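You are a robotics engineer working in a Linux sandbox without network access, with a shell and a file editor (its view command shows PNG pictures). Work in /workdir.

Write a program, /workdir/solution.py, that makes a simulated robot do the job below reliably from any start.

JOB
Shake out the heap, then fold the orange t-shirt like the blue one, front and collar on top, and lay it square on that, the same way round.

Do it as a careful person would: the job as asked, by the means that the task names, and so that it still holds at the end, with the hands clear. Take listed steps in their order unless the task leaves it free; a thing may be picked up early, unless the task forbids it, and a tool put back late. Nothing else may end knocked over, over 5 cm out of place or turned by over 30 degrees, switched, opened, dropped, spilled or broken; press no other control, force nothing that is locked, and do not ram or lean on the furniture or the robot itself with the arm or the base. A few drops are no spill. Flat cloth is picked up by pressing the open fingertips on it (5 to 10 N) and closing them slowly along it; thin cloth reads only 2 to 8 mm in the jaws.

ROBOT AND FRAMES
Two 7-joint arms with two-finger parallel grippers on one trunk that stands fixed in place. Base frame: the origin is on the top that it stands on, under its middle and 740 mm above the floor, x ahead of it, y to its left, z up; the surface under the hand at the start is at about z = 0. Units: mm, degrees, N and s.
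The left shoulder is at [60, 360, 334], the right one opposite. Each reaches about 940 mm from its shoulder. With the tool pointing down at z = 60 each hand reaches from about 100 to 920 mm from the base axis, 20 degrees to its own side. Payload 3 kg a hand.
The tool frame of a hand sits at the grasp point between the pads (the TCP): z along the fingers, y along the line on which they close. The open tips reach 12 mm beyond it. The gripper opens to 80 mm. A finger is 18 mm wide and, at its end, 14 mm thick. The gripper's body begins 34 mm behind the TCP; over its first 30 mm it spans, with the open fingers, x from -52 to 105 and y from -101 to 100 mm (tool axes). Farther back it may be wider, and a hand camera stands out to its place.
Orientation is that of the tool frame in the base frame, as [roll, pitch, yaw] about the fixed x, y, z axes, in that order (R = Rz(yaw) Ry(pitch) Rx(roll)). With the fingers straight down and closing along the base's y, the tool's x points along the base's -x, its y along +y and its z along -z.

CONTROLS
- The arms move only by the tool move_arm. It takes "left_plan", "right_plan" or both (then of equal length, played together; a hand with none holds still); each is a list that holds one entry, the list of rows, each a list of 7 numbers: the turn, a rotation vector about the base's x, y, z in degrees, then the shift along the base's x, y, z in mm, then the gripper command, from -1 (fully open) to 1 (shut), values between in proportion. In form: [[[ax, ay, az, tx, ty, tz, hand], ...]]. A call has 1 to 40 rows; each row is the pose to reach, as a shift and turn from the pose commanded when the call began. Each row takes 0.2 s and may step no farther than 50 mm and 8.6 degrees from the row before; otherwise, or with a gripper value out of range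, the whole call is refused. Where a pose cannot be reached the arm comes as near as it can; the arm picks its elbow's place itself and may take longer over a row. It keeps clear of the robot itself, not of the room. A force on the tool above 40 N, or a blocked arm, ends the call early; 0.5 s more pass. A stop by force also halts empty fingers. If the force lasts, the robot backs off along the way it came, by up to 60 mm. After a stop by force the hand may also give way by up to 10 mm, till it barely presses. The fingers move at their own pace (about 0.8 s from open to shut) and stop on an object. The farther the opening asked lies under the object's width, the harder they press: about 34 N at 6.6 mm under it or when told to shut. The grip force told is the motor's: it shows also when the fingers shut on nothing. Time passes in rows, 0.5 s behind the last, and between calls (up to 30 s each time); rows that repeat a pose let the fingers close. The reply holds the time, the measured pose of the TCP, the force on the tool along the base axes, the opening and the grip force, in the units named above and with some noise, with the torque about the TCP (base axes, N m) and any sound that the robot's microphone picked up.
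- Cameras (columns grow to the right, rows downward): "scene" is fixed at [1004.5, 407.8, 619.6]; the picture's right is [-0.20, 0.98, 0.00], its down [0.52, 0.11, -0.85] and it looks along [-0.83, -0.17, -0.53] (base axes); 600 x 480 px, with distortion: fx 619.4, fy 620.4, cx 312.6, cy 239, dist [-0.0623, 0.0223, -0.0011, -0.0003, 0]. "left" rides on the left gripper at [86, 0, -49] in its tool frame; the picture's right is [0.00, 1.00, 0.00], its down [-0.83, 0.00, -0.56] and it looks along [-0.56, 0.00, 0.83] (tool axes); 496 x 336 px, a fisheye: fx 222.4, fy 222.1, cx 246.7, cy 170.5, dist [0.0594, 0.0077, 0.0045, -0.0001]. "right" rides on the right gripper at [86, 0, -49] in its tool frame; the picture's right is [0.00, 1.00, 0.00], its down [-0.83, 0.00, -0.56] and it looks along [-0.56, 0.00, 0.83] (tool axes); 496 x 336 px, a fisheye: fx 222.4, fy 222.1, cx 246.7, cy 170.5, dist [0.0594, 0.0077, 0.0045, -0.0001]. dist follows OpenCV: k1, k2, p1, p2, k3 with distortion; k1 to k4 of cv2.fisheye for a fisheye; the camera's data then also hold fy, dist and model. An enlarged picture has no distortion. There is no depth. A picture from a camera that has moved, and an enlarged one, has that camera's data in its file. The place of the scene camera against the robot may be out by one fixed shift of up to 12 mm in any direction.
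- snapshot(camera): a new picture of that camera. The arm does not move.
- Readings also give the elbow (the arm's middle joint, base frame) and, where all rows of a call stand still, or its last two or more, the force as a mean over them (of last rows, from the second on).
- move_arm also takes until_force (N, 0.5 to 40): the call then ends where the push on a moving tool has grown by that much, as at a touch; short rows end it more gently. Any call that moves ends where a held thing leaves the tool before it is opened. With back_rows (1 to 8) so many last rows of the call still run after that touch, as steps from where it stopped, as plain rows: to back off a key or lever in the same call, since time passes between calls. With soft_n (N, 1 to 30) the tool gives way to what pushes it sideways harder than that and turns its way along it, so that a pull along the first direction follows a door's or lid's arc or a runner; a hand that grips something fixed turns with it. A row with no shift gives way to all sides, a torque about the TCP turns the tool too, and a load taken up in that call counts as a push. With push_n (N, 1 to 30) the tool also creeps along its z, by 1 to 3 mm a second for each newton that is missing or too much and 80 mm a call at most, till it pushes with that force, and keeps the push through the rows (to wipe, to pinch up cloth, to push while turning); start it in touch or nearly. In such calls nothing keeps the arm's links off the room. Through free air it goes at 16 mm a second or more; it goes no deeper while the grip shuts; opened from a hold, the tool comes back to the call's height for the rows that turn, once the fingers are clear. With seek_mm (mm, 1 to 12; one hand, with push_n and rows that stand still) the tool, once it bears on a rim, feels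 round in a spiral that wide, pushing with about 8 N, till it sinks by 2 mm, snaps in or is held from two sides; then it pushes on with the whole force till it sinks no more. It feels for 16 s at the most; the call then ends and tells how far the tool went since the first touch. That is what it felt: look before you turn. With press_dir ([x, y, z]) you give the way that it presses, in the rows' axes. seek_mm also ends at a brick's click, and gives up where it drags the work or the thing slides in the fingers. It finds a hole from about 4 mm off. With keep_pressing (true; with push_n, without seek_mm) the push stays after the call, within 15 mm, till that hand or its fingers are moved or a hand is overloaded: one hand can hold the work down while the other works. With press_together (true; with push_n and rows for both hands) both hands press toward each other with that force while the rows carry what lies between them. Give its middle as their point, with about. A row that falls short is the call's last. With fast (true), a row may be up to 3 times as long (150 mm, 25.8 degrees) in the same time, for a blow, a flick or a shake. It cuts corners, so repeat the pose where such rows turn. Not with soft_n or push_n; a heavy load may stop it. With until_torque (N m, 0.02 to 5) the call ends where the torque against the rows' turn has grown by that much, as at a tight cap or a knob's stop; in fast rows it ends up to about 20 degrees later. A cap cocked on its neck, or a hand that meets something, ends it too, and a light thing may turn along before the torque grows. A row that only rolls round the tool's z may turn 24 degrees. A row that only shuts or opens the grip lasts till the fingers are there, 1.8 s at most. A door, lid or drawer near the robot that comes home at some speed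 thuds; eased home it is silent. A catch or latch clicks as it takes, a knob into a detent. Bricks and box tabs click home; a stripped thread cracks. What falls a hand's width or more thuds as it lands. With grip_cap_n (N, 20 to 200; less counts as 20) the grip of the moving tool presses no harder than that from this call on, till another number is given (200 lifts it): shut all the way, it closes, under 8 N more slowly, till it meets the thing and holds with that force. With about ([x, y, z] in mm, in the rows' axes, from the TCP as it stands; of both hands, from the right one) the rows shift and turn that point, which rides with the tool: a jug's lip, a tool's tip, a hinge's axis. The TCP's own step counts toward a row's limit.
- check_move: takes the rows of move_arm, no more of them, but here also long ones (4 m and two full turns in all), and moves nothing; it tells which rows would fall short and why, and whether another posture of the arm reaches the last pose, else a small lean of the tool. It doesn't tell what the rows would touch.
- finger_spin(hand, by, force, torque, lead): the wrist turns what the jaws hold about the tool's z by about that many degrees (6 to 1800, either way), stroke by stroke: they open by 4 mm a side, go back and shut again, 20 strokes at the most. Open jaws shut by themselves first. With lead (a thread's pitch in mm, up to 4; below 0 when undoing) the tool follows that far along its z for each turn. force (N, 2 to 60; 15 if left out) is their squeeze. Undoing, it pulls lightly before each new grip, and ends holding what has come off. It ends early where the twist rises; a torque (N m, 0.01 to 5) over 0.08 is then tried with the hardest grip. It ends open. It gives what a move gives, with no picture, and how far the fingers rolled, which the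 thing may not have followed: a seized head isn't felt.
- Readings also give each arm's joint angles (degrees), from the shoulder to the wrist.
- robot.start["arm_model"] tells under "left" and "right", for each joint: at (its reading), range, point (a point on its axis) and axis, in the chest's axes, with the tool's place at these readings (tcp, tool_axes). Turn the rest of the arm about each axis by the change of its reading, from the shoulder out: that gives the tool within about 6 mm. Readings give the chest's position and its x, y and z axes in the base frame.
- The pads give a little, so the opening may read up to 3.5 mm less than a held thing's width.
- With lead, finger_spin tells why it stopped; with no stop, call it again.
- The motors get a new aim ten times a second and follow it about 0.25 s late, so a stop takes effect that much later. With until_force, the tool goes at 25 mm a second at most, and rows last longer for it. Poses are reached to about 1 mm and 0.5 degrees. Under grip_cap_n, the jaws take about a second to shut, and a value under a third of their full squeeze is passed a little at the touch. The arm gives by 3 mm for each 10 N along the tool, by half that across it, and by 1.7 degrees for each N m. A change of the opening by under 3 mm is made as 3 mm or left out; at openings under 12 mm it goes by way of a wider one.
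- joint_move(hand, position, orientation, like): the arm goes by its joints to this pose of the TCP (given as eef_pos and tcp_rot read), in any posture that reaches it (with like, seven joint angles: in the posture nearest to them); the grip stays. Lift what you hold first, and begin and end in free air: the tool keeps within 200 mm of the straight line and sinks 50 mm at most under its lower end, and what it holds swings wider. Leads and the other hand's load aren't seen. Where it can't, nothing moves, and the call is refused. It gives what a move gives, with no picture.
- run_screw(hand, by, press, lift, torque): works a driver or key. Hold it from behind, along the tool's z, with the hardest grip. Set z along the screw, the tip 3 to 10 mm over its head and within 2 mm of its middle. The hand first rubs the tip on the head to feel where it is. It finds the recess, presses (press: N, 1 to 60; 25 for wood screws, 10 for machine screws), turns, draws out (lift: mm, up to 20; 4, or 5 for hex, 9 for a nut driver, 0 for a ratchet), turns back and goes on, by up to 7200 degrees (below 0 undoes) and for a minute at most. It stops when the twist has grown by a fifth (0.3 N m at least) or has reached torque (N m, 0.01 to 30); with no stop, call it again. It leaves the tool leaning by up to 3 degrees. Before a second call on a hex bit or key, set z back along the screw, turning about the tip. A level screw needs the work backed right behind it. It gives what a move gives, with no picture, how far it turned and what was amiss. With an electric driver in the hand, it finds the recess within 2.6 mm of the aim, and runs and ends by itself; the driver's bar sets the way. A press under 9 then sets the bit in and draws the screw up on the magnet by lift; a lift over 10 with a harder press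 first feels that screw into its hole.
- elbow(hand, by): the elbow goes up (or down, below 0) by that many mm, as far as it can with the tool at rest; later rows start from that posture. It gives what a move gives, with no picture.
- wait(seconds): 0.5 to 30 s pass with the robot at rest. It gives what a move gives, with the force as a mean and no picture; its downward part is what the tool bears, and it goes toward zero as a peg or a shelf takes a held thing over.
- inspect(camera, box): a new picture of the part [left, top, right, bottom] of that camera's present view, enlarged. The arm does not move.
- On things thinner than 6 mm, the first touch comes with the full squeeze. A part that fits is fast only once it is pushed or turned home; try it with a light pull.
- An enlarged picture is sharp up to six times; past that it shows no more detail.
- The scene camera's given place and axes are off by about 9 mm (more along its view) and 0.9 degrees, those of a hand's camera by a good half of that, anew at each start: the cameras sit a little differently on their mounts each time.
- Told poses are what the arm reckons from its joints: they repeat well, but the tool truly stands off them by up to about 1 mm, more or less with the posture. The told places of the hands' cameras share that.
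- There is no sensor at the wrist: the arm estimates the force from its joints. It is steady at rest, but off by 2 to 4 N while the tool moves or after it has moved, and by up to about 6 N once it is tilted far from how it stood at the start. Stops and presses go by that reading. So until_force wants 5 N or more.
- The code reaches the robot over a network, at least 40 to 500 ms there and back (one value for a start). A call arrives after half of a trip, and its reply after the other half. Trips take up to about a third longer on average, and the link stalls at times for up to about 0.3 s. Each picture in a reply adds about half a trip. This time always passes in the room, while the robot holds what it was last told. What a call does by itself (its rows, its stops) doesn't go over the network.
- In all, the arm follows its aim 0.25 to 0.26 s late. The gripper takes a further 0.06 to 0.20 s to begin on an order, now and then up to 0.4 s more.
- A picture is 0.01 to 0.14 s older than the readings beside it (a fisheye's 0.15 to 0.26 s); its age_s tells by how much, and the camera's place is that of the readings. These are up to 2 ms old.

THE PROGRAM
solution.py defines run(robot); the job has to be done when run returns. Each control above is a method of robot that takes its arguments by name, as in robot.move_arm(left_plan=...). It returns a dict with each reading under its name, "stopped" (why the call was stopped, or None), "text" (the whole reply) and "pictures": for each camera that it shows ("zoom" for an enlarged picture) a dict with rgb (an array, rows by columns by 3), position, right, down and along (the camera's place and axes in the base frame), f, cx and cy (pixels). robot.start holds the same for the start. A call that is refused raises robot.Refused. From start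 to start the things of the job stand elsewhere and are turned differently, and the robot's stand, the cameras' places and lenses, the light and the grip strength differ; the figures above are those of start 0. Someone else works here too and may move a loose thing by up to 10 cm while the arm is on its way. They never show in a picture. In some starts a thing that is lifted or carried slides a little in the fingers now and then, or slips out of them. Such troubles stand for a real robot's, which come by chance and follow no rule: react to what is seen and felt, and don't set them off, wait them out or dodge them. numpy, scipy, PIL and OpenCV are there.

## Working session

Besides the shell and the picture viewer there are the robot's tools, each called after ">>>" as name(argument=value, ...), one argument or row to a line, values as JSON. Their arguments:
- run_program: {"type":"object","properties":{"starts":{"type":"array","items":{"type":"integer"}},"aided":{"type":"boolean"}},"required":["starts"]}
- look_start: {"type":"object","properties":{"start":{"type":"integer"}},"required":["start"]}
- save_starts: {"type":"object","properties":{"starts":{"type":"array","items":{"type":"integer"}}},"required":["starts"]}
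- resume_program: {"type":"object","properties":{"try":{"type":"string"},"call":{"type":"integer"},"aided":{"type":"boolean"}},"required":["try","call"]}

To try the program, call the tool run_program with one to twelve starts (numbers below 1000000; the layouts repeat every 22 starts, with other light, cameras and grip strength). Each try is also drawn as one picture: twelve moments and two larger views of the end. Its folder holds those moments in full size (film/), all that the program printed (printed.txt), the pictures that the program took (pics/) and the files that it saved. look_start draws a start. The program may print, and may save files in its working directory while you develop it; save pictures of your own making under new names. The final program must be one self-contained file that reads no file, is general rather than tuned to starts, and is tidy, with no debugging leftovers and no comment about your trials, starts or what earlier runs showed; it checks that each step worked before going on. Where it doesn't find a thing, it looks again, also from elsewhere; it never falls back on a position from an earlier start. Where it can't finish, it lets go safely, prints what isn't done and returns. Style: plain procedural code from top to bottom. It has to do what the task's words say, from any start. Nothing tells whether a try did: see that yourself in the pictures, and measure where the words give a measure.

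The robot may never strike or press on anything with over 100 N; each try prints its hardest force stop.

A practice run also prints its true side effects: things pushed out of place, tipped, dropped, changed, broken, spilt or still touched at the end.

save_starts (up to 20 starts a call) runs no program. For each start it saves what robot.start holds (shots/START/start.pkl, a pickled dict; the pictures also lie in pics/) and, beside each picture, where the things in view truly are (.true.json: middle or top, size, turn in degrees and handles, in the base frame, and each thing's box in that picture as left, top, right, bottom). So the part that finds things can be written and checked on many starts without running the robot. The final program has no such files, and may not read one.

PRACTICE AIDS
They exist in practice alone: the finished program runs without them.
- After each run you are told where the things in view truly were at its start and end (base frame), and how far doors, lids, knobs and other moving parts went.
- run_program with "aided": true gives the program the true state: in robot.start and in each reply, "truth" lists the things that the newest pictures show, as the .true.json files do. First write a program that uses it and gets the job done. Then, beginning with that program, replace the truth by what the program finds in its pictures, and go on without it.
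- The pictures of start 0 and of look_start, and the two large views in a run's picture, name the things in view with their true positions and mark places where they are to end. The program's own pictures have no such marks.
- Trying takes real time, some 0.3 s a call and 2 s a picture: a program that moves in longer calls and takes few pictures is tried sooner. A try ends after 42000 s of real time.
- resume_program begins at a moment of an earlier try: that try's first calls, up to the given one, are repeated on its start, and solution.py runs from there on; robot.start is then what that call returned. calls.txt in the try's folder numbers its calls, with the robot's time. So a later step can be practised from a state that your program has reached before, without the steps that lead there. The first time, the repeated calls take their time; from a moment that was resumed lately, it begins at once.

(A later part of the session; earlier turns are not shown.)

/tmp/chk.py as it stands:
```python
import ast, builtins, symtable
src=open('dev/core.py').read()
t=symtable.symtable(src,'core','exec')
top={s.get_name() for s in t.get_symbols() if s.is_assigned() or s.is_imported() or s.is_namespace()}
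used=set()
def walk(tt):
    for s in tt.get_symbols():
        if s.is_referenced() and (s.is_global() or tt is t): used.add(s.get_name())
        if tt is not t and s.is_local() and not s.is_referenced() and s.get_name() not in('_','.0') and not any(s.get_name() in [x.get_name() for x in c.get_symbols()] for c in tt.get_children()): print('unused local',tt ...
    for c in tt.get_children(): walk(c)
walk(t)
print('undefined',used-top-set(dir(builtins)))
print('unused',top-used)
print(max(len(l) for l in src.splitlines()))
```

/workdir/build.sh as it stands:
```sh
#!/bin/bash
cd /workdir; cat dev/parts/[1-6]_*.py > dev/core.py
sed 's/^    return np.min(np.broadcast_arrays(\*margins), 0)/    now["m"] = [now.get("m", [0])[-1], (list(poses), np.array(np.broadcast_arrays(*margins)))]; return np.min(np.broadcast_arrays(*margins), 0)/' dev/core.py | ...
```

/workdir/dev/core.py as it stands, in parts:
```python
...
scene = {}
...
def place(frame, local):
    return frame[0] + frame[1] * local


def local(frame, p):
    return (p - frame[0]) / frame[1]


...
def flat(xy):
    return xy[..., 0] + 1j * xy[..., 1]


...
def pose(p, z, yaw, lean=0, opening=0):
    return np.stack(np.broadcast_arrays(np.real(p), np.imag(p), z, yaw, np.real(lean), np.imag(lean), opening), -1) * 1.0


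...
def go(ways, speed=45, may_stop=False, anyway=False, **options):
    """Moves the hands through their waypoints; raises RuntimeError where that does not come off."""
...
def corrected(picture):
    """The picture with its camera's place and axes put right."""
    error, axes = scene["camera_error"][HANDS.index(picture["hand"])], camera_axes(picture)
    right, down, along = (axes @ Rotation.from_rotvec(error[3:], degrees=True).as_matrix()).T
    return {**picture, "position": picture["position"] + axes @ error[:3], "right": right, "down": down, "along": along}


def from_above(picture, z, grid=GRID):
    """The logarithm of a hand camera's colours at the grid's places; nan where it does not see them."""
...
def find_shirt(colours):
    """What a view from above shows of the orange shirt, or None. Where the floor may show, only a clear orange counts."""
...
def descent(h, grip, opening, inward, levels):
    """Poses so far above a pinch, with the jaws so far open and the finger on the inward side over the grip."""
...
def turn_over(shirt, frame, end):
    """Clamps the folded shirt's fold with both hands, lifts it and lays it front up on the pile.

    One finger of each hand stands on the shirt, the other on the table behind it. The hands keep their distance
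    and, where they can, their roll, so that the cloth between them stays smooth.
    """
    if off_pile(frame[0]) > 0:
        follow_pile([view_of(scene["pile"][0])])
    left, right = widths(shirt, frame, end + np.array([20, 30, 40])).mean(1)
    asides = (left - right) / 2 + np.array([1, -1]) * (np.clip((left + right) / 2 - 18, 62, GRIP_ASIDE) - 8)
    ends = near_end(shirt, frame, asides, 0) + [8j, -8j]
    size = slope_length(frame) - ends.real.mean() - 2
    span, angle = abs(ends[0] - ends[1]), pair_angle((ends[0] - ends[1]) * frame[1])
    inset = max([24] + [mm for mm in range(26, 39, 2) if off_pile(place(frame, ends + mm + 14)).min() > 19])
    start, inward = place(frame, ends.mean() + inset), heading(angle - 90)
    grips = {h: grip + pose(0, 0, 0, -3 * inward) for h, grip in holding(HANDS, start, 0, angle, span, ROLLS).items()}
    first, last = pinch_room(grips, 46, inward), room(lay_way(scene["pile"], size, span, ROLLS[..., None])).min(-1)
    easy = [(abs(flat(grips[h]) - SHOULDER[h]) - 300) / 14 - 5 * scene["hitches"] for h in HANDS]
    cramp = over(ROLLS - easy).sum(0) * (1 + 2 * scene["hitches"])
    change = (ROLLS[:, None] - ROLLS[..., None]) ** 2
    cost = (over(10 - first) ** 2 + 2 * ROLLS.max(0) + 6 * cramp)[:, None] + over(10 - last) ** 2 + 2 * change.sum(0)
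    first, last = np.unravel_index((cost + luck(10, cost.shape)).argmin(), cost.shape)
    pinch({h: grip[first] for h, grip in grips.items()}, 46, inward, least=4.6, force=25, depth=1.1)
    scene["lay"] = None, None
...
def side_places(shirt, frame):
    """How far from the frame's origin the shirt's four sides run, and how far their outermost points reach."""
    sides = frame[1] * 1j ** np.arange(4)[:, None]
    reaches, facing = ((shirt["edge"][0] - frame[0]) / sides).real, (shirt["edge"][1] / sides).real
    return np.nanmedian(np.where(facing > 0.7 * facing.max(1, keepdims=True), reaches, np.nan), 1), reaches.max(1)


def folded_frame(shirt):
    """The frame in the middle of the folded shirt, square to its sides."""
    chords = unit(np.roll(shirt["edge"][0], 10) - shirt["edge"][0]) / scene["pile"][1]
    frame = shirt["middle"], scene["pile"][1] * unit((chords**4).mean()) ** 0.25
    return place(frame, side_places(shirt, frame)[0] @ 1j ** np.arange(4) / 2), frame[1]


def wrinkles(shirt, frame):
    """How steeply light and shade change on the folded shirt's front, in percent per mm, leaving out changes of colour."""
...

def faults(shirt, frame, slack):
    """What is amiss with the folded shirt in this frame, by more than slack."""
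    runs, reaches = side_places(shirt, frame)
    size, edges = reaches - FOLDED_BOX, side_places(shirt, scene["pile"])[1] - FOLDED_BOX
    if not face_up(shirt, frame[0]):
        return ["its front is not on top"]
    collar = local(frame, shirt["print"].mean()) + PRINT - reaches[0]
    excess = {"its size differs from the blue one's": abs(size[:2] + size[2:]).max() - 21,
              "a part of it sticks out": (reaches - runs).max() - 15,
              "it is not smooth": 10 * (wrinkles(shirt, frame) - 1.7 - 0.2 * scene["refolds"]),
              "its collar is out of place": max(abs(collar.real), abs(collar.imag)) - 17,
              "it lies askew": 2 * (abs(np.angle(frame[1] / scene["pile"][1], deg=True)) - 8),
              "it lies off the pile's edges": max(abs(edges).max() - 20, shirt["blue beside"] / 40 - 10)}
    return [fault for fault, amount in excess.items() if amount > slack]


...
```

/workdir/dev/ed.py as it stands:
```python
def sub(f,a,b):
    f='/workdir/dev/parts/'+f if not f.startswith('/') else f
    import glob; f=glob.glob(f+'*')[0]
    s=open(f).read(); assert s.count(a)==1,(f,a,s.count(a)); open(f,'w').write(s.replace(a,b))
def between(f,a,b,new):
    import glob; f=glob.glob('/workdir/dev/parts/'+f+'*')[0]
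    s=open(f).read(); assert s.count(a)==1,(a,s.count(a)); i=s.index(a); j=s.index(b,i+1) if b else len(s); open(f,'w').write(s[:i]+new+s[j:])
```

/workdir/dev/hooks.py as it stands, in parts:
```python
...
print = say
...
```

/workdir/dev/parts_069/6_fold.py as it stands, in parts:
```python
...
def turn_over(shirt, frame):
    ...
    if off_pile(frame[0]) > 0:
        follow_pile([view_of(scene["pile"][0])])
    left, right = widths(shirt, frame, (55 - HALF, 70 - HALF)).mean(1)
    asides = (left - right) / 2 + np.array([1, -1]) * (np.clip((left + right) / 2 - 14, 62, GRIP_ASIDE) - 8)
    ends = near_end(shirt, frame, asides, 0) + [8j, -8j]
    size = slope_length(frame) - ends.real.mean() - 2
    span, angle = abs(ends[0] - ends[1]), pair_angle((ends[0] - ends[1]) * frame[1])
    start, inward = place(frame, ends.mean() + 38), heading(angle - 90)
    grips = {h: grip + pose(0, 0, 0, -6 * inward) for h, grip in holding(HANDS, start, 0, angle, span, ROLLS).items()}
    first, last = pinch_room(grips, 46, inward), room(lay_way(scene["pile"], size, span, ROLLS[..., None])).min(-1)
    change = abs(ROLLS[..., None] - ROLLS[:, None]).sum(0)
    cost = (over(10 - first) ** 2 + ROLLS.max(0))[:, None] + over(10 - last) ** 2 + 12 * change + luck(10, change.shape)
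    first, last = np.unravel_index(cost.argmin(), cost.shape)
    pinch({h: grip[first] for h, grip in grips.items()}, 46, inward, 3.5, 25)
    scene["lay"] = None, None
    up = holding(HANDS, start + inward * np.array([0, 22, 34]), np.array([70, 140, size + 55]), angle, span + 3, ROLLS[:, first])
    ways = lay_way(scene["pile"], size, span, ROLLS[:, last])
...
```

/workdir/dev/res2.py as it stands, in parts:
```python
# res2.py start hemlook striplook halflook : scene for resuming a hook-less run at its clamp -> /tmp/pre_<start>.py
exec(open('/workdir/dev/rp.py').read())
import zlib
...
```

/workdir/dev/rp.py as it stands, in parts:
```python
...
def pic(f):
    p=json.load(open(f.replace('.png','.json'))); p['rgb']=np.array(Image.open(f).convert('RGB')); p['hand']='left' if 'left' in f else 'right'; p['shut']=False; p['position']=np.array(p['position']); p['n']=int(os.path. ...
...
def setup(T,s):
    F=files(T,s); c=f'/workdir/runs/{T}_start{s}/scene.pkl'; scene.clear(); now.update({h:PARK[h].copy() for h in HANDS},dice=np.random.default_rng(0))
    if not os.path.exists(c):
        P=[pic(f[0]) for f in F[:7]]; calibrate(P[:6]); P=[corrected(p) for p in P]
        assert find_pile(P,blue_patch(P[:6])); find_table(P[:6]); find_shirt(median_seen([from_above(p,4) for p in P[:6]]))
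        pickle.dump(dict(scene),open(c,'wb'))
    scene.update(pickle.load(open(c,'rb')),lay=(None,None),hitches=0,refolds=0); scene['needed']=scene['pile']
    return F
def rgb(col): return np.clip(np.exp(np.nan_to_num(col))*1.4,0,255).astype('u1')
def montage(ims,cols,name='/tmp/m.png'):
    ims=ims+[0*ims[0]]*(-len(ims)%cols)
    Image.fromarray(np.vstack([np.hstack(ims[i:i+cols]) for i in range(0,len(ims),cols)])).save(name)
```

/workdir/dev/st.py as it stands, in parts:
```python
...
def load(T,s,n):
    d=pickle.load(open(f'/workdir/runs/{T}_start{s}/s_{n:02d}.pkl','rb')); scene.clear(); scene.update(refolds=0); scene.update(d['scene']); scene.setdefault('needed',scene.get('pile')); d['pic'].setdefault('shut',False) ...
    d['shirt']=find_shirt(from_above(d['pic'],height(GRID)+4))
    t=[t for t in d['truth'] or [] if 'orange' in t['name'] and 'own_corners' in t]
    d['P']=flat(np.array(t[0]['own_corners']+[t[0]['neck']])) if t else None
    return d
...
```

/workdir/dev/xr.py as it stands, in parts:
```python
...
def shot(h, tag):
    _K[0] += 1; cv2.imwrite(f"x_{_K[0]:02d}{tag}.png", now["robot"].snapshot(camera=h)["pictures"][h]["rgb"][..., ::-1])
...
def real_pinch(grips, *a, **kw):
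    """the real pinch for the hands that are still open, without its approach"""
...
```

View /tmp/m.png

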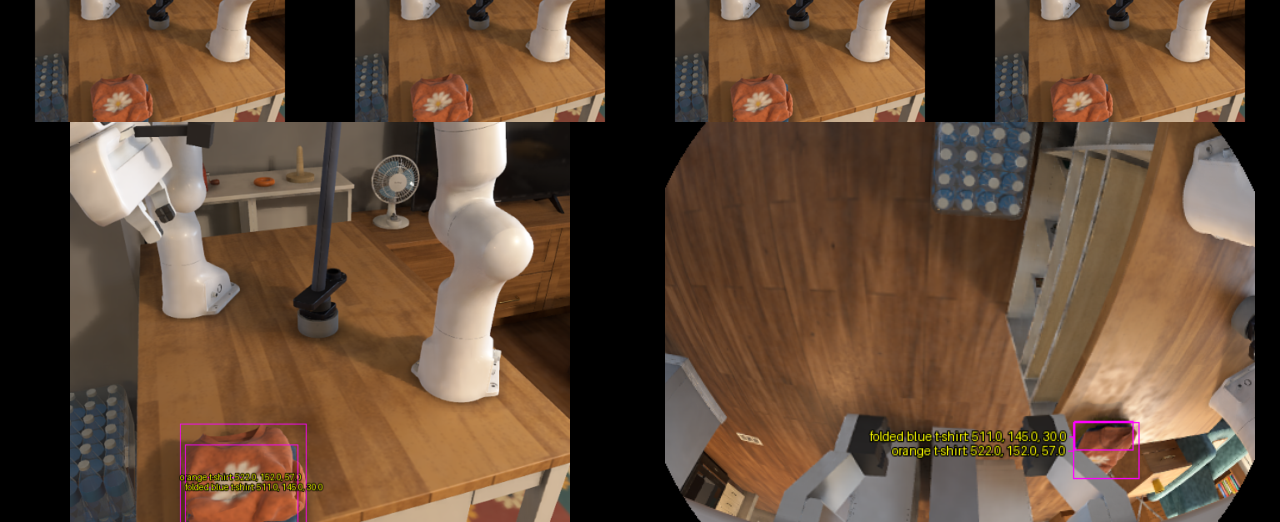

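```bash
cd /workdir && cat > /tmp/x3.py <<'E'
def pinch(grips, opening, inward, **k):
    grips = {h: g + pose(0, 0, 0, -(TILT - 3) * inward) for h, g in grips.items()}
    real_pinch(grips, opening, inward, least=1, force=25, depth=DEPTH)
    shot("right", "")
    raise Done
E
(cat dev/core.py /tmp/pre_1351.py dev/xr.py /tmp/x3.py; echo "TILT, DEPTH = 6, 1.1") > solution.py; OP=7 python3 dev/dummy.py | tail -4
```

```text
{'left': array([355.2, 161.8,  14.4, -65.8,  -3.6,   0.6,   0. ]), 'right': array([390.9,  26.4,  59.4, 114.2,   3.8, -15.8,  46. ])} [7.0, np.float64(46.0)]
  t=100.0 r=0 r zc 21.4 z 21.4 F [0. 0. 0.] T [0. 0. 0.] op 46.0 
  t=100.0 r=0 r zc 16.8 z 16.9 F [0. 0. 0.] T [0. 0. 0.] op 7.0 
```

>>> resume_program(
  try="075_start1351",
  call=146,
)

```text
start 1351: the program ran to its end; ended at 315 s after 3 calls; force stops 0; side effects: toddler pile was pushed out of place; toddler tee is still touched; picture: runs/078_start1351/film.png
truly, at the start (base frame, mm): orange t-shirt middle [316.0, 286.0, 33.0], its own corners (two of the hem, then the upper outer ends) [[266.0, 194.0, 3.0], [336.0, 249.0, 1.0], [415.0, 276.0, 4.0], [227.0, 332.0, 1.0]], the middle of its top edge [358.0, 378.0, 11.0], 23% lying open; folded blue t-shirt middle [419.0, 40.0, 30.0], turned 118.0 degrees; folded yellow t-shirt middle [419.0, 36.0, 10.0], turned 115.0 degrees
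truly, at the end (base frame, mm): orange t-shirt middle [423.0, 116.0, 35.0], its own corners (two of the hem, then the upper outer ends) [[519.0, 125.0, 49.0], [471.0, 193.0, 58.0], [425.0, 123.0, 56.0], [426.0, 120.0, 66.0]], the middle of its top edge [507.0, 140.0, 42.0], 23% lying open; folded yellow t-shirt middle [511.0, 139.0, 10.0], turned 121.0 degrees; folded blue t-shirt middle [510.0, 144.0, 30.0], turned 123.0 degrees
{'left': array([355.1, 160.8,  18.9, -65.2,  -3.8,   0.8,   0. ]), 'right': array([391.2,  25.8,  60.2, 114.1,   3.9, -15.8,  46.2])} [6.1, 46.2]
  t=312.9 r=83 r zc 21.4 z 21.7 F [ 0.9  0.5 -3.8] T [-0.12 -0.36 -0.07] op 46.0 
  t=314.9 r=126 r zc 17.0 z 19.5 F [-1.1  3.  -9.1] T [-0.18 -0.06 -0.17] op 6.9
```

```bash
cd /workdir && cp dev/core.py solution.py; cat > /tmp/v2.py <<'E'
exec(open('/workdir/dev/rp.py').read())
S=pickle.load(open('dev/packets.pkl','rb')); S=[s for s in S if int(s[0][:4])<1320]
for r in pickle.load(open('/tmp/pk.pkl','rb')):
    F=setup(r['T'],r['s']); i=r['i']
    if F[i-1][1]!=F[i-2][1]+1: continue
    p=corrected(pic(F[i][0])); scene['pile']=(flat(p['position']),scene['pile'][1]); S.append((f"{r['s']}:{i}",p,dict(scene)))
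setup('075','1351'); p=corrected(pic(sorted(glob.glob('runs/077_start1351/pics/*.png'))[-1])); scene['pile']=(flat(p['position']),scene['pile'][1]); S.append(('077',p,dict(scene)))
D=[]
for name,p,sc in S:
    scene.clear(); scene.update(sc); z=scene['pile_top']+18; sh=find_shirt(from_above(p,z))
    if not sh or len(sh['print'])<50: continue
    fr=folded_frame(sh); k=(np.arange(176)-88)*1.4; runs,reaches=side_places(sh,fr)
    D.append(dict(name=name,wr=wrinkles(sh,fr),pr=local(fr,sh['print']),im=rgb(from_above(p,z,place(fr,-k[:,None]-1j*k))),jut=(reaches-runs).max(),size=reaches[:2]+reaches[2:]))
pickle.dump(D,open('/tmp/pk2.pkl','wb'))
E
python3 /tmp/v2.py; cat > /tmp/v3.py <<'E'
exec(open('/workdir/dev/rp.py').read())
R=[]
for d in pickle.load(open('/tmp/pk2.pkl','rb')):
    q=d['pr']; q=q[abs(q-np.median(q.real)-1j*np.median(q.imag))<55]; a,b=np.sqrt(np.linalg.eigvalsh(np.cov(q.real,q.imag)))
    bad=d['jut']>15 or abs(d['size']-[200,180]).max()>21
    im=d['im'].copy(); cv2.putText(im,f"{d['name']} w{d['wr']:.2f} r{a/b:.2f}",(2,10),0,.4,(255,255,0)); cv2.putText(im,f"{a:.1f} {b:.1f} {'X' if bad else ''}",(2,172),0,.4,(255,255,255)); R.append((a/b,im))
montage([im for _,im in sorted(R,key=lambda r:r[0])],9)
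E
python3 /tmp/v3.py
```

```text
(no output)
```

View /tmp/m.png

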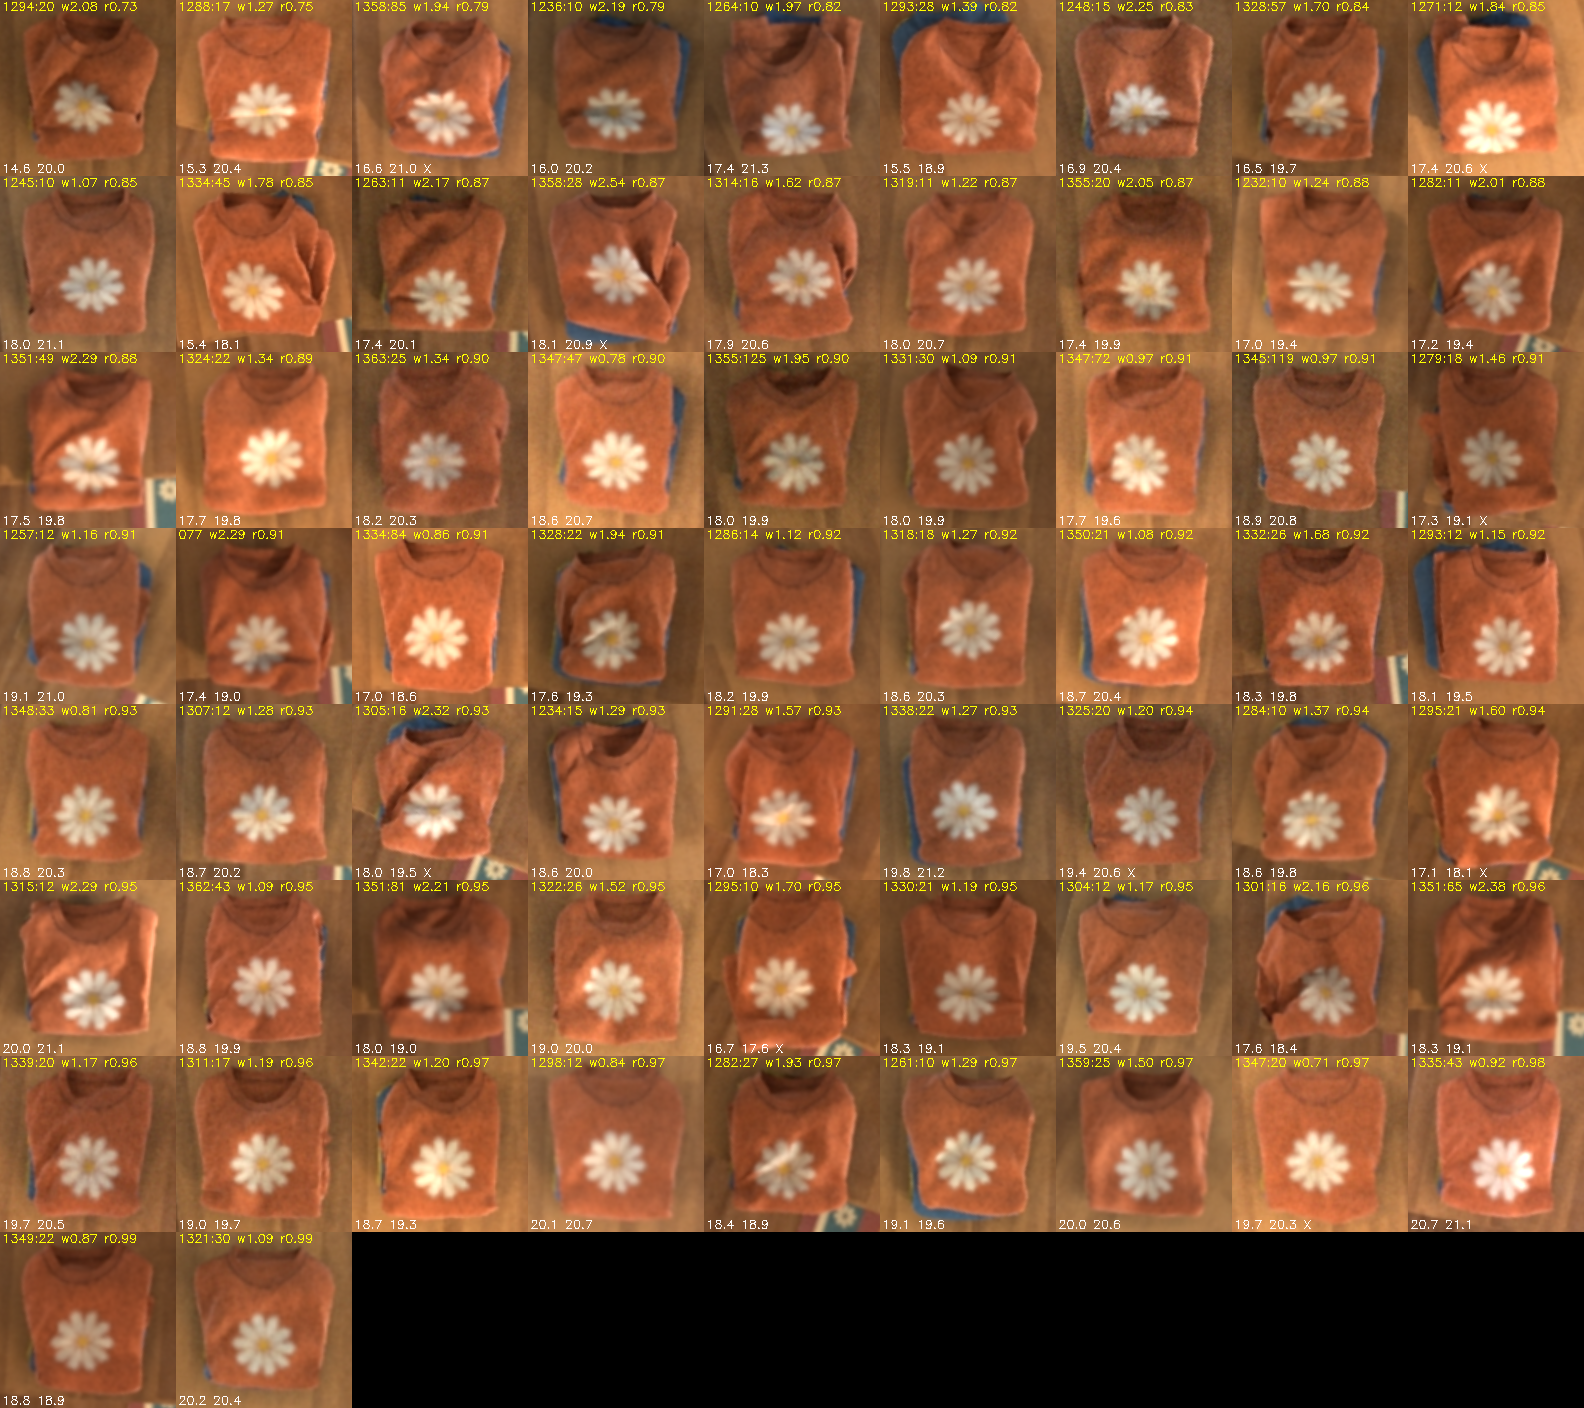

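```bash
cd /workdir && cat > /tmp/e.py <<'E'
exec(open('/workdir/dev/ed.py').read())
sub('6_','pose(0, 0, 0, -3 * inward)','pose(0, 0, 0, -6 * inward)')
sub('6_','''    One finger of each hand stands on the shirt, the other on the table behind it. The hands keep their distance
    and, where they can, their roll, so that the cloth between them stays smooth.
''','''    The jaws are tilted: one finger stands on the shirt while the other skims the table behind it and scoops up all
    layers. The hands keep their distance and, where they can, their roll, so that the cloth between them stays smooth.
''')
sub('6_','''def faults(shirt, frame, slack):''','''def ovality(shirt):
    """How far (0 to 1) the round print is out of round, as it is where a crease runs across it."""
    spokes = shirt["print"] - shirt["print"].mean()
    squares = spokes[abs(spokes) < 55] ** 2
    return abs(squares.sum()) / (abs(squares).sum() + 1e-9)


def faults(shirt, frame, slack):''')
sub('6_','''- 1.7 - 0.2 * scene["refolds"]),
''','''- 1.75 - 0.3 * scene["refolds"]),
              "its front is creased": 100 * ovality(shirt) - 16.5,
''')
E
python3 /tmp/e.py; ./build.sh; python3 - <<'E'
exec(open('/workdir/dev/rp.py').read())
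print(sorted([(round(100*ovality({'print':d['pr']}),1).item(),d['name']) for d in pickle.load(open('/tmp/pk2.pkl','rb'))])[::-1][:20])
E
cat > /tmp/x4.py <<'E'
def pinch(grips, opening, inward, **k):
    g = grips["right"] + pose(-70j * inward, 0, 0)
    go({"right": descent("right", g, opening, inward, [42, 6])}, anyway=True)
    gaps = np.r_[np.linspace(opening, 12, 5), 0, 0]
    for depth in (2.0, 3.0):
        go({"right": descent("right", g, opening, inward, [4, 2, 2])}, anyway=True)
        go({"right": descent("right", g, gaps, inward, -depth + (gaps == 0))}, may_stop=True, anyway=True)
    raise Done
E
cat dev/core.py /tmp/pre_1351.py dev/xr.py /tmp/x4.py > solution.py; OP=7 python3 dev/dummy.py | tail -6
```

```text
1542 dev/core.py
[(30.3, '1294:20'), (28.0, '1288:17'), (22.9, '1358:85'), (22.6, '1236:10'), (20.1, '1264:10'), (19.7, '1293:28'), (18.7, '1248:15'), (17.5, '1328:57'), (16.4, '1271:12'), (15.9, '1245:10'), (15.7, '1334:45'), (14.4, '1263:11'), (14.3, '1358:28'), (14.2, '1314:16'), (13.7, '1319:11'), (13.5, '1355:20'), (12.6, '1232:10'), (12.2, '1351:49'), (12.2, '1282:11'), (11.1, '1324:22')]
{'left': array([355.2, 161.8,  15.1, -65.8,  -6.3,  -0.6,   0. ]), 'right': array([390.9,  26.4,  61.4, 114.2,   1.1, -17.1,  46. ])} [7.0, np.float64(46.0)]
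  t=100.0 r=0 r zc 25.4 z 25.3 F [0. 0. 0.] T [0. 0. 0.] op 46.0 
  t=100.0 r=0 r zc 21.4 z 21.3 F [0. 0. 0.] T [0. 0. 0.] op 46.0 
  t=100.0 r=0 r zc 15.9 z 15.9 F [0. 0. 0.] T [0. 0. 0.] op 7.0 
  t=100.0 r=0 r zc 21.4 z 21.3 F [0. 0. 0.] T [0. 0. 0.] op 46.0 
  t=100.0 r=0 r zc 14.9 z 14.9 F [0. 0. 0.] T [0. 0. 0.] op 7.0 
```

>>> resume_program(
  try="075_start1351",
  call=146,
)

```text
start 1351: the program ran to its end; ended at 318 s after 5 calls; force stops 1, the hardest at 48 N; side effects: toddler pile was pushed out of place; toddler tee is still touched; picture: runs/079_start1351/film.png
truly, at the start (base frame, mm): orange t-shirt middle [316.0, 286.0, 33.0], its own corners (two of the hem, then the upper outer ends) [[266.0, 194.0, 3.0], [336.0, 249.0, 1.0], [415.0, 276.0, 4.0], [227.0, 332.0, 1.0]], the middle of its top edge [358.0, 378.0, 11.0], 23% lying open; folded blue t-shirt middle [419.0, 40.0, 30.0], turned 118.0 degrees; folded yellow t-shirt middle [419.0, 36.0, 10.0], turned 115.0 degrees
truly, at the end (base frame, mm): orange t-shirt middle [421.0, 117.0, 39.0], its own corners (two of the hem, then the upper outer ends) [[523.0, 137.0, 49.0], [470.0, 194.0, 58.0], [424.0, 126.0, 54.0], [427.0, 124.0, 66.0]], the middle of its top edge [507.0, 145.0, 43.0], 24% lying open; folded blue t-shirt middle [506.0, 139.0, 30.0], turned 121.0 degrees; folded yellow t-shirt middle [506.0, 135.0, 10.0], turned 118.0 degrees
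{'left': array([355.1, 160.8,  18.9, -65.2,  -3.8,   0.8,   0. ]), 'right': array([391.2,  25.8,  60.2, 114.1,   3.9, -15.8,  46.2])} [6.1, 46.2]
  t=311.6 r=52 r zc 25.4 z 25.0 F [ 0.7 -0.2 -1. ] T [-0.07  0.01  0.03] op 46.2 
  t=312.9 r=71 r zc 21.4 z 21.3 F [ 1.1 -0.3 -1.3] T [-0.25 -0.   -0.14] op 46.2 
  t=314.9 r=103 r zc 15.9 z 15.9 F [ 0.6  0.2 -0.7] T [-0.35 -0.04 -0.14] op 0.0 
  t=316.1 r=121 r zc 21.4 z 21.0 F [ 0.5 -0.5 -1.1] T [-0.13 -0.04 -0.1 ] op 45.8 
  t=318.1 r=154 r zc 15.9 z 15.9 F [ 1.7 -0.1 -3.8] T [-0.15 -0.27  0.22] op 0.0 stopped in row 7 (right hand): the force on the tool passed its limit at 48 N (the readings are from after the stop); the commanded pose is
```

```bash
cd /workdir && ./build.sh; python3 dev/t25.py 070 1305,1318 2>&1 | tail -20; python3 /tmp/chk.py; cp dev/core.py solution.py; cmp dev/core.py solution.py && wc -l solution.py
```

```text
1542 dev/core.py
1305 15 half turn_over -> False
folding it anew: a part of it sticks out; it is not smooth; it lies askew
1305 16 folded keep_folded take_tip -> False
1305 17 line lay_in_line lay_in_line -> None
1305 18 line lay_in_line lay_by_tips lay_by_tips lay_by_tips lay_by_tips -> None
1318 1 start push_pile -> False
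1318 2 pushed push_pile take_tip -> False
1318 3 line lay_in_line lay_by_tips lay_by_tips lay_by_tips lay_by_tips -> None
1318 6 tips push_pile lay_by_hem -> False
1318 7 hem take_sleeve -> None
1318 8 line lay_in_line lay_by_tips lay_by_tips lay_by_tips lay_by_tips -> None
1318 11 tips push_pile lay_by_hem -> False
1318 12 hem fold_side -> False
1318 13 sleeve fold_side -> False
1318 14 sleeve fold_side -> False
1318 15 sleeve fold_side -> False
1318 16 sleeve fold_hem -> False
1318 17 half turn_over -> False
1318 18 folded keep_folded push_pile -> False
1318 19 pushed keep_folded push_pile -> True
unused local arm_balls bend
unused local sides angle
unused local survey turn
unused local survey p
unused local survey z
unused local survey yaw
unused local survey tilt
unused local pinch_room opening
unused local pinch_room inward
unused local pinch middle
unused local pinch aside
unused local let_go shifts
unused local let_go rises
unused local let_go gaps
unused local let_go keep
unused local genexpr poses
unused local off_track p
unused local lay_way tilt
unused local widths shirt
unused local widths frame
unused local widths places
unused local widths side
unused local fold_side corner
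unused local fold_corner start
unused local fold_corner goal
unused local near_end shirt
unused local near_end frame
unused local near_end inset
unused local turn_over up
unused local turn_over there
unused local faults slack
undefined set()
unused {'run'}
129
1542 solution.py
```

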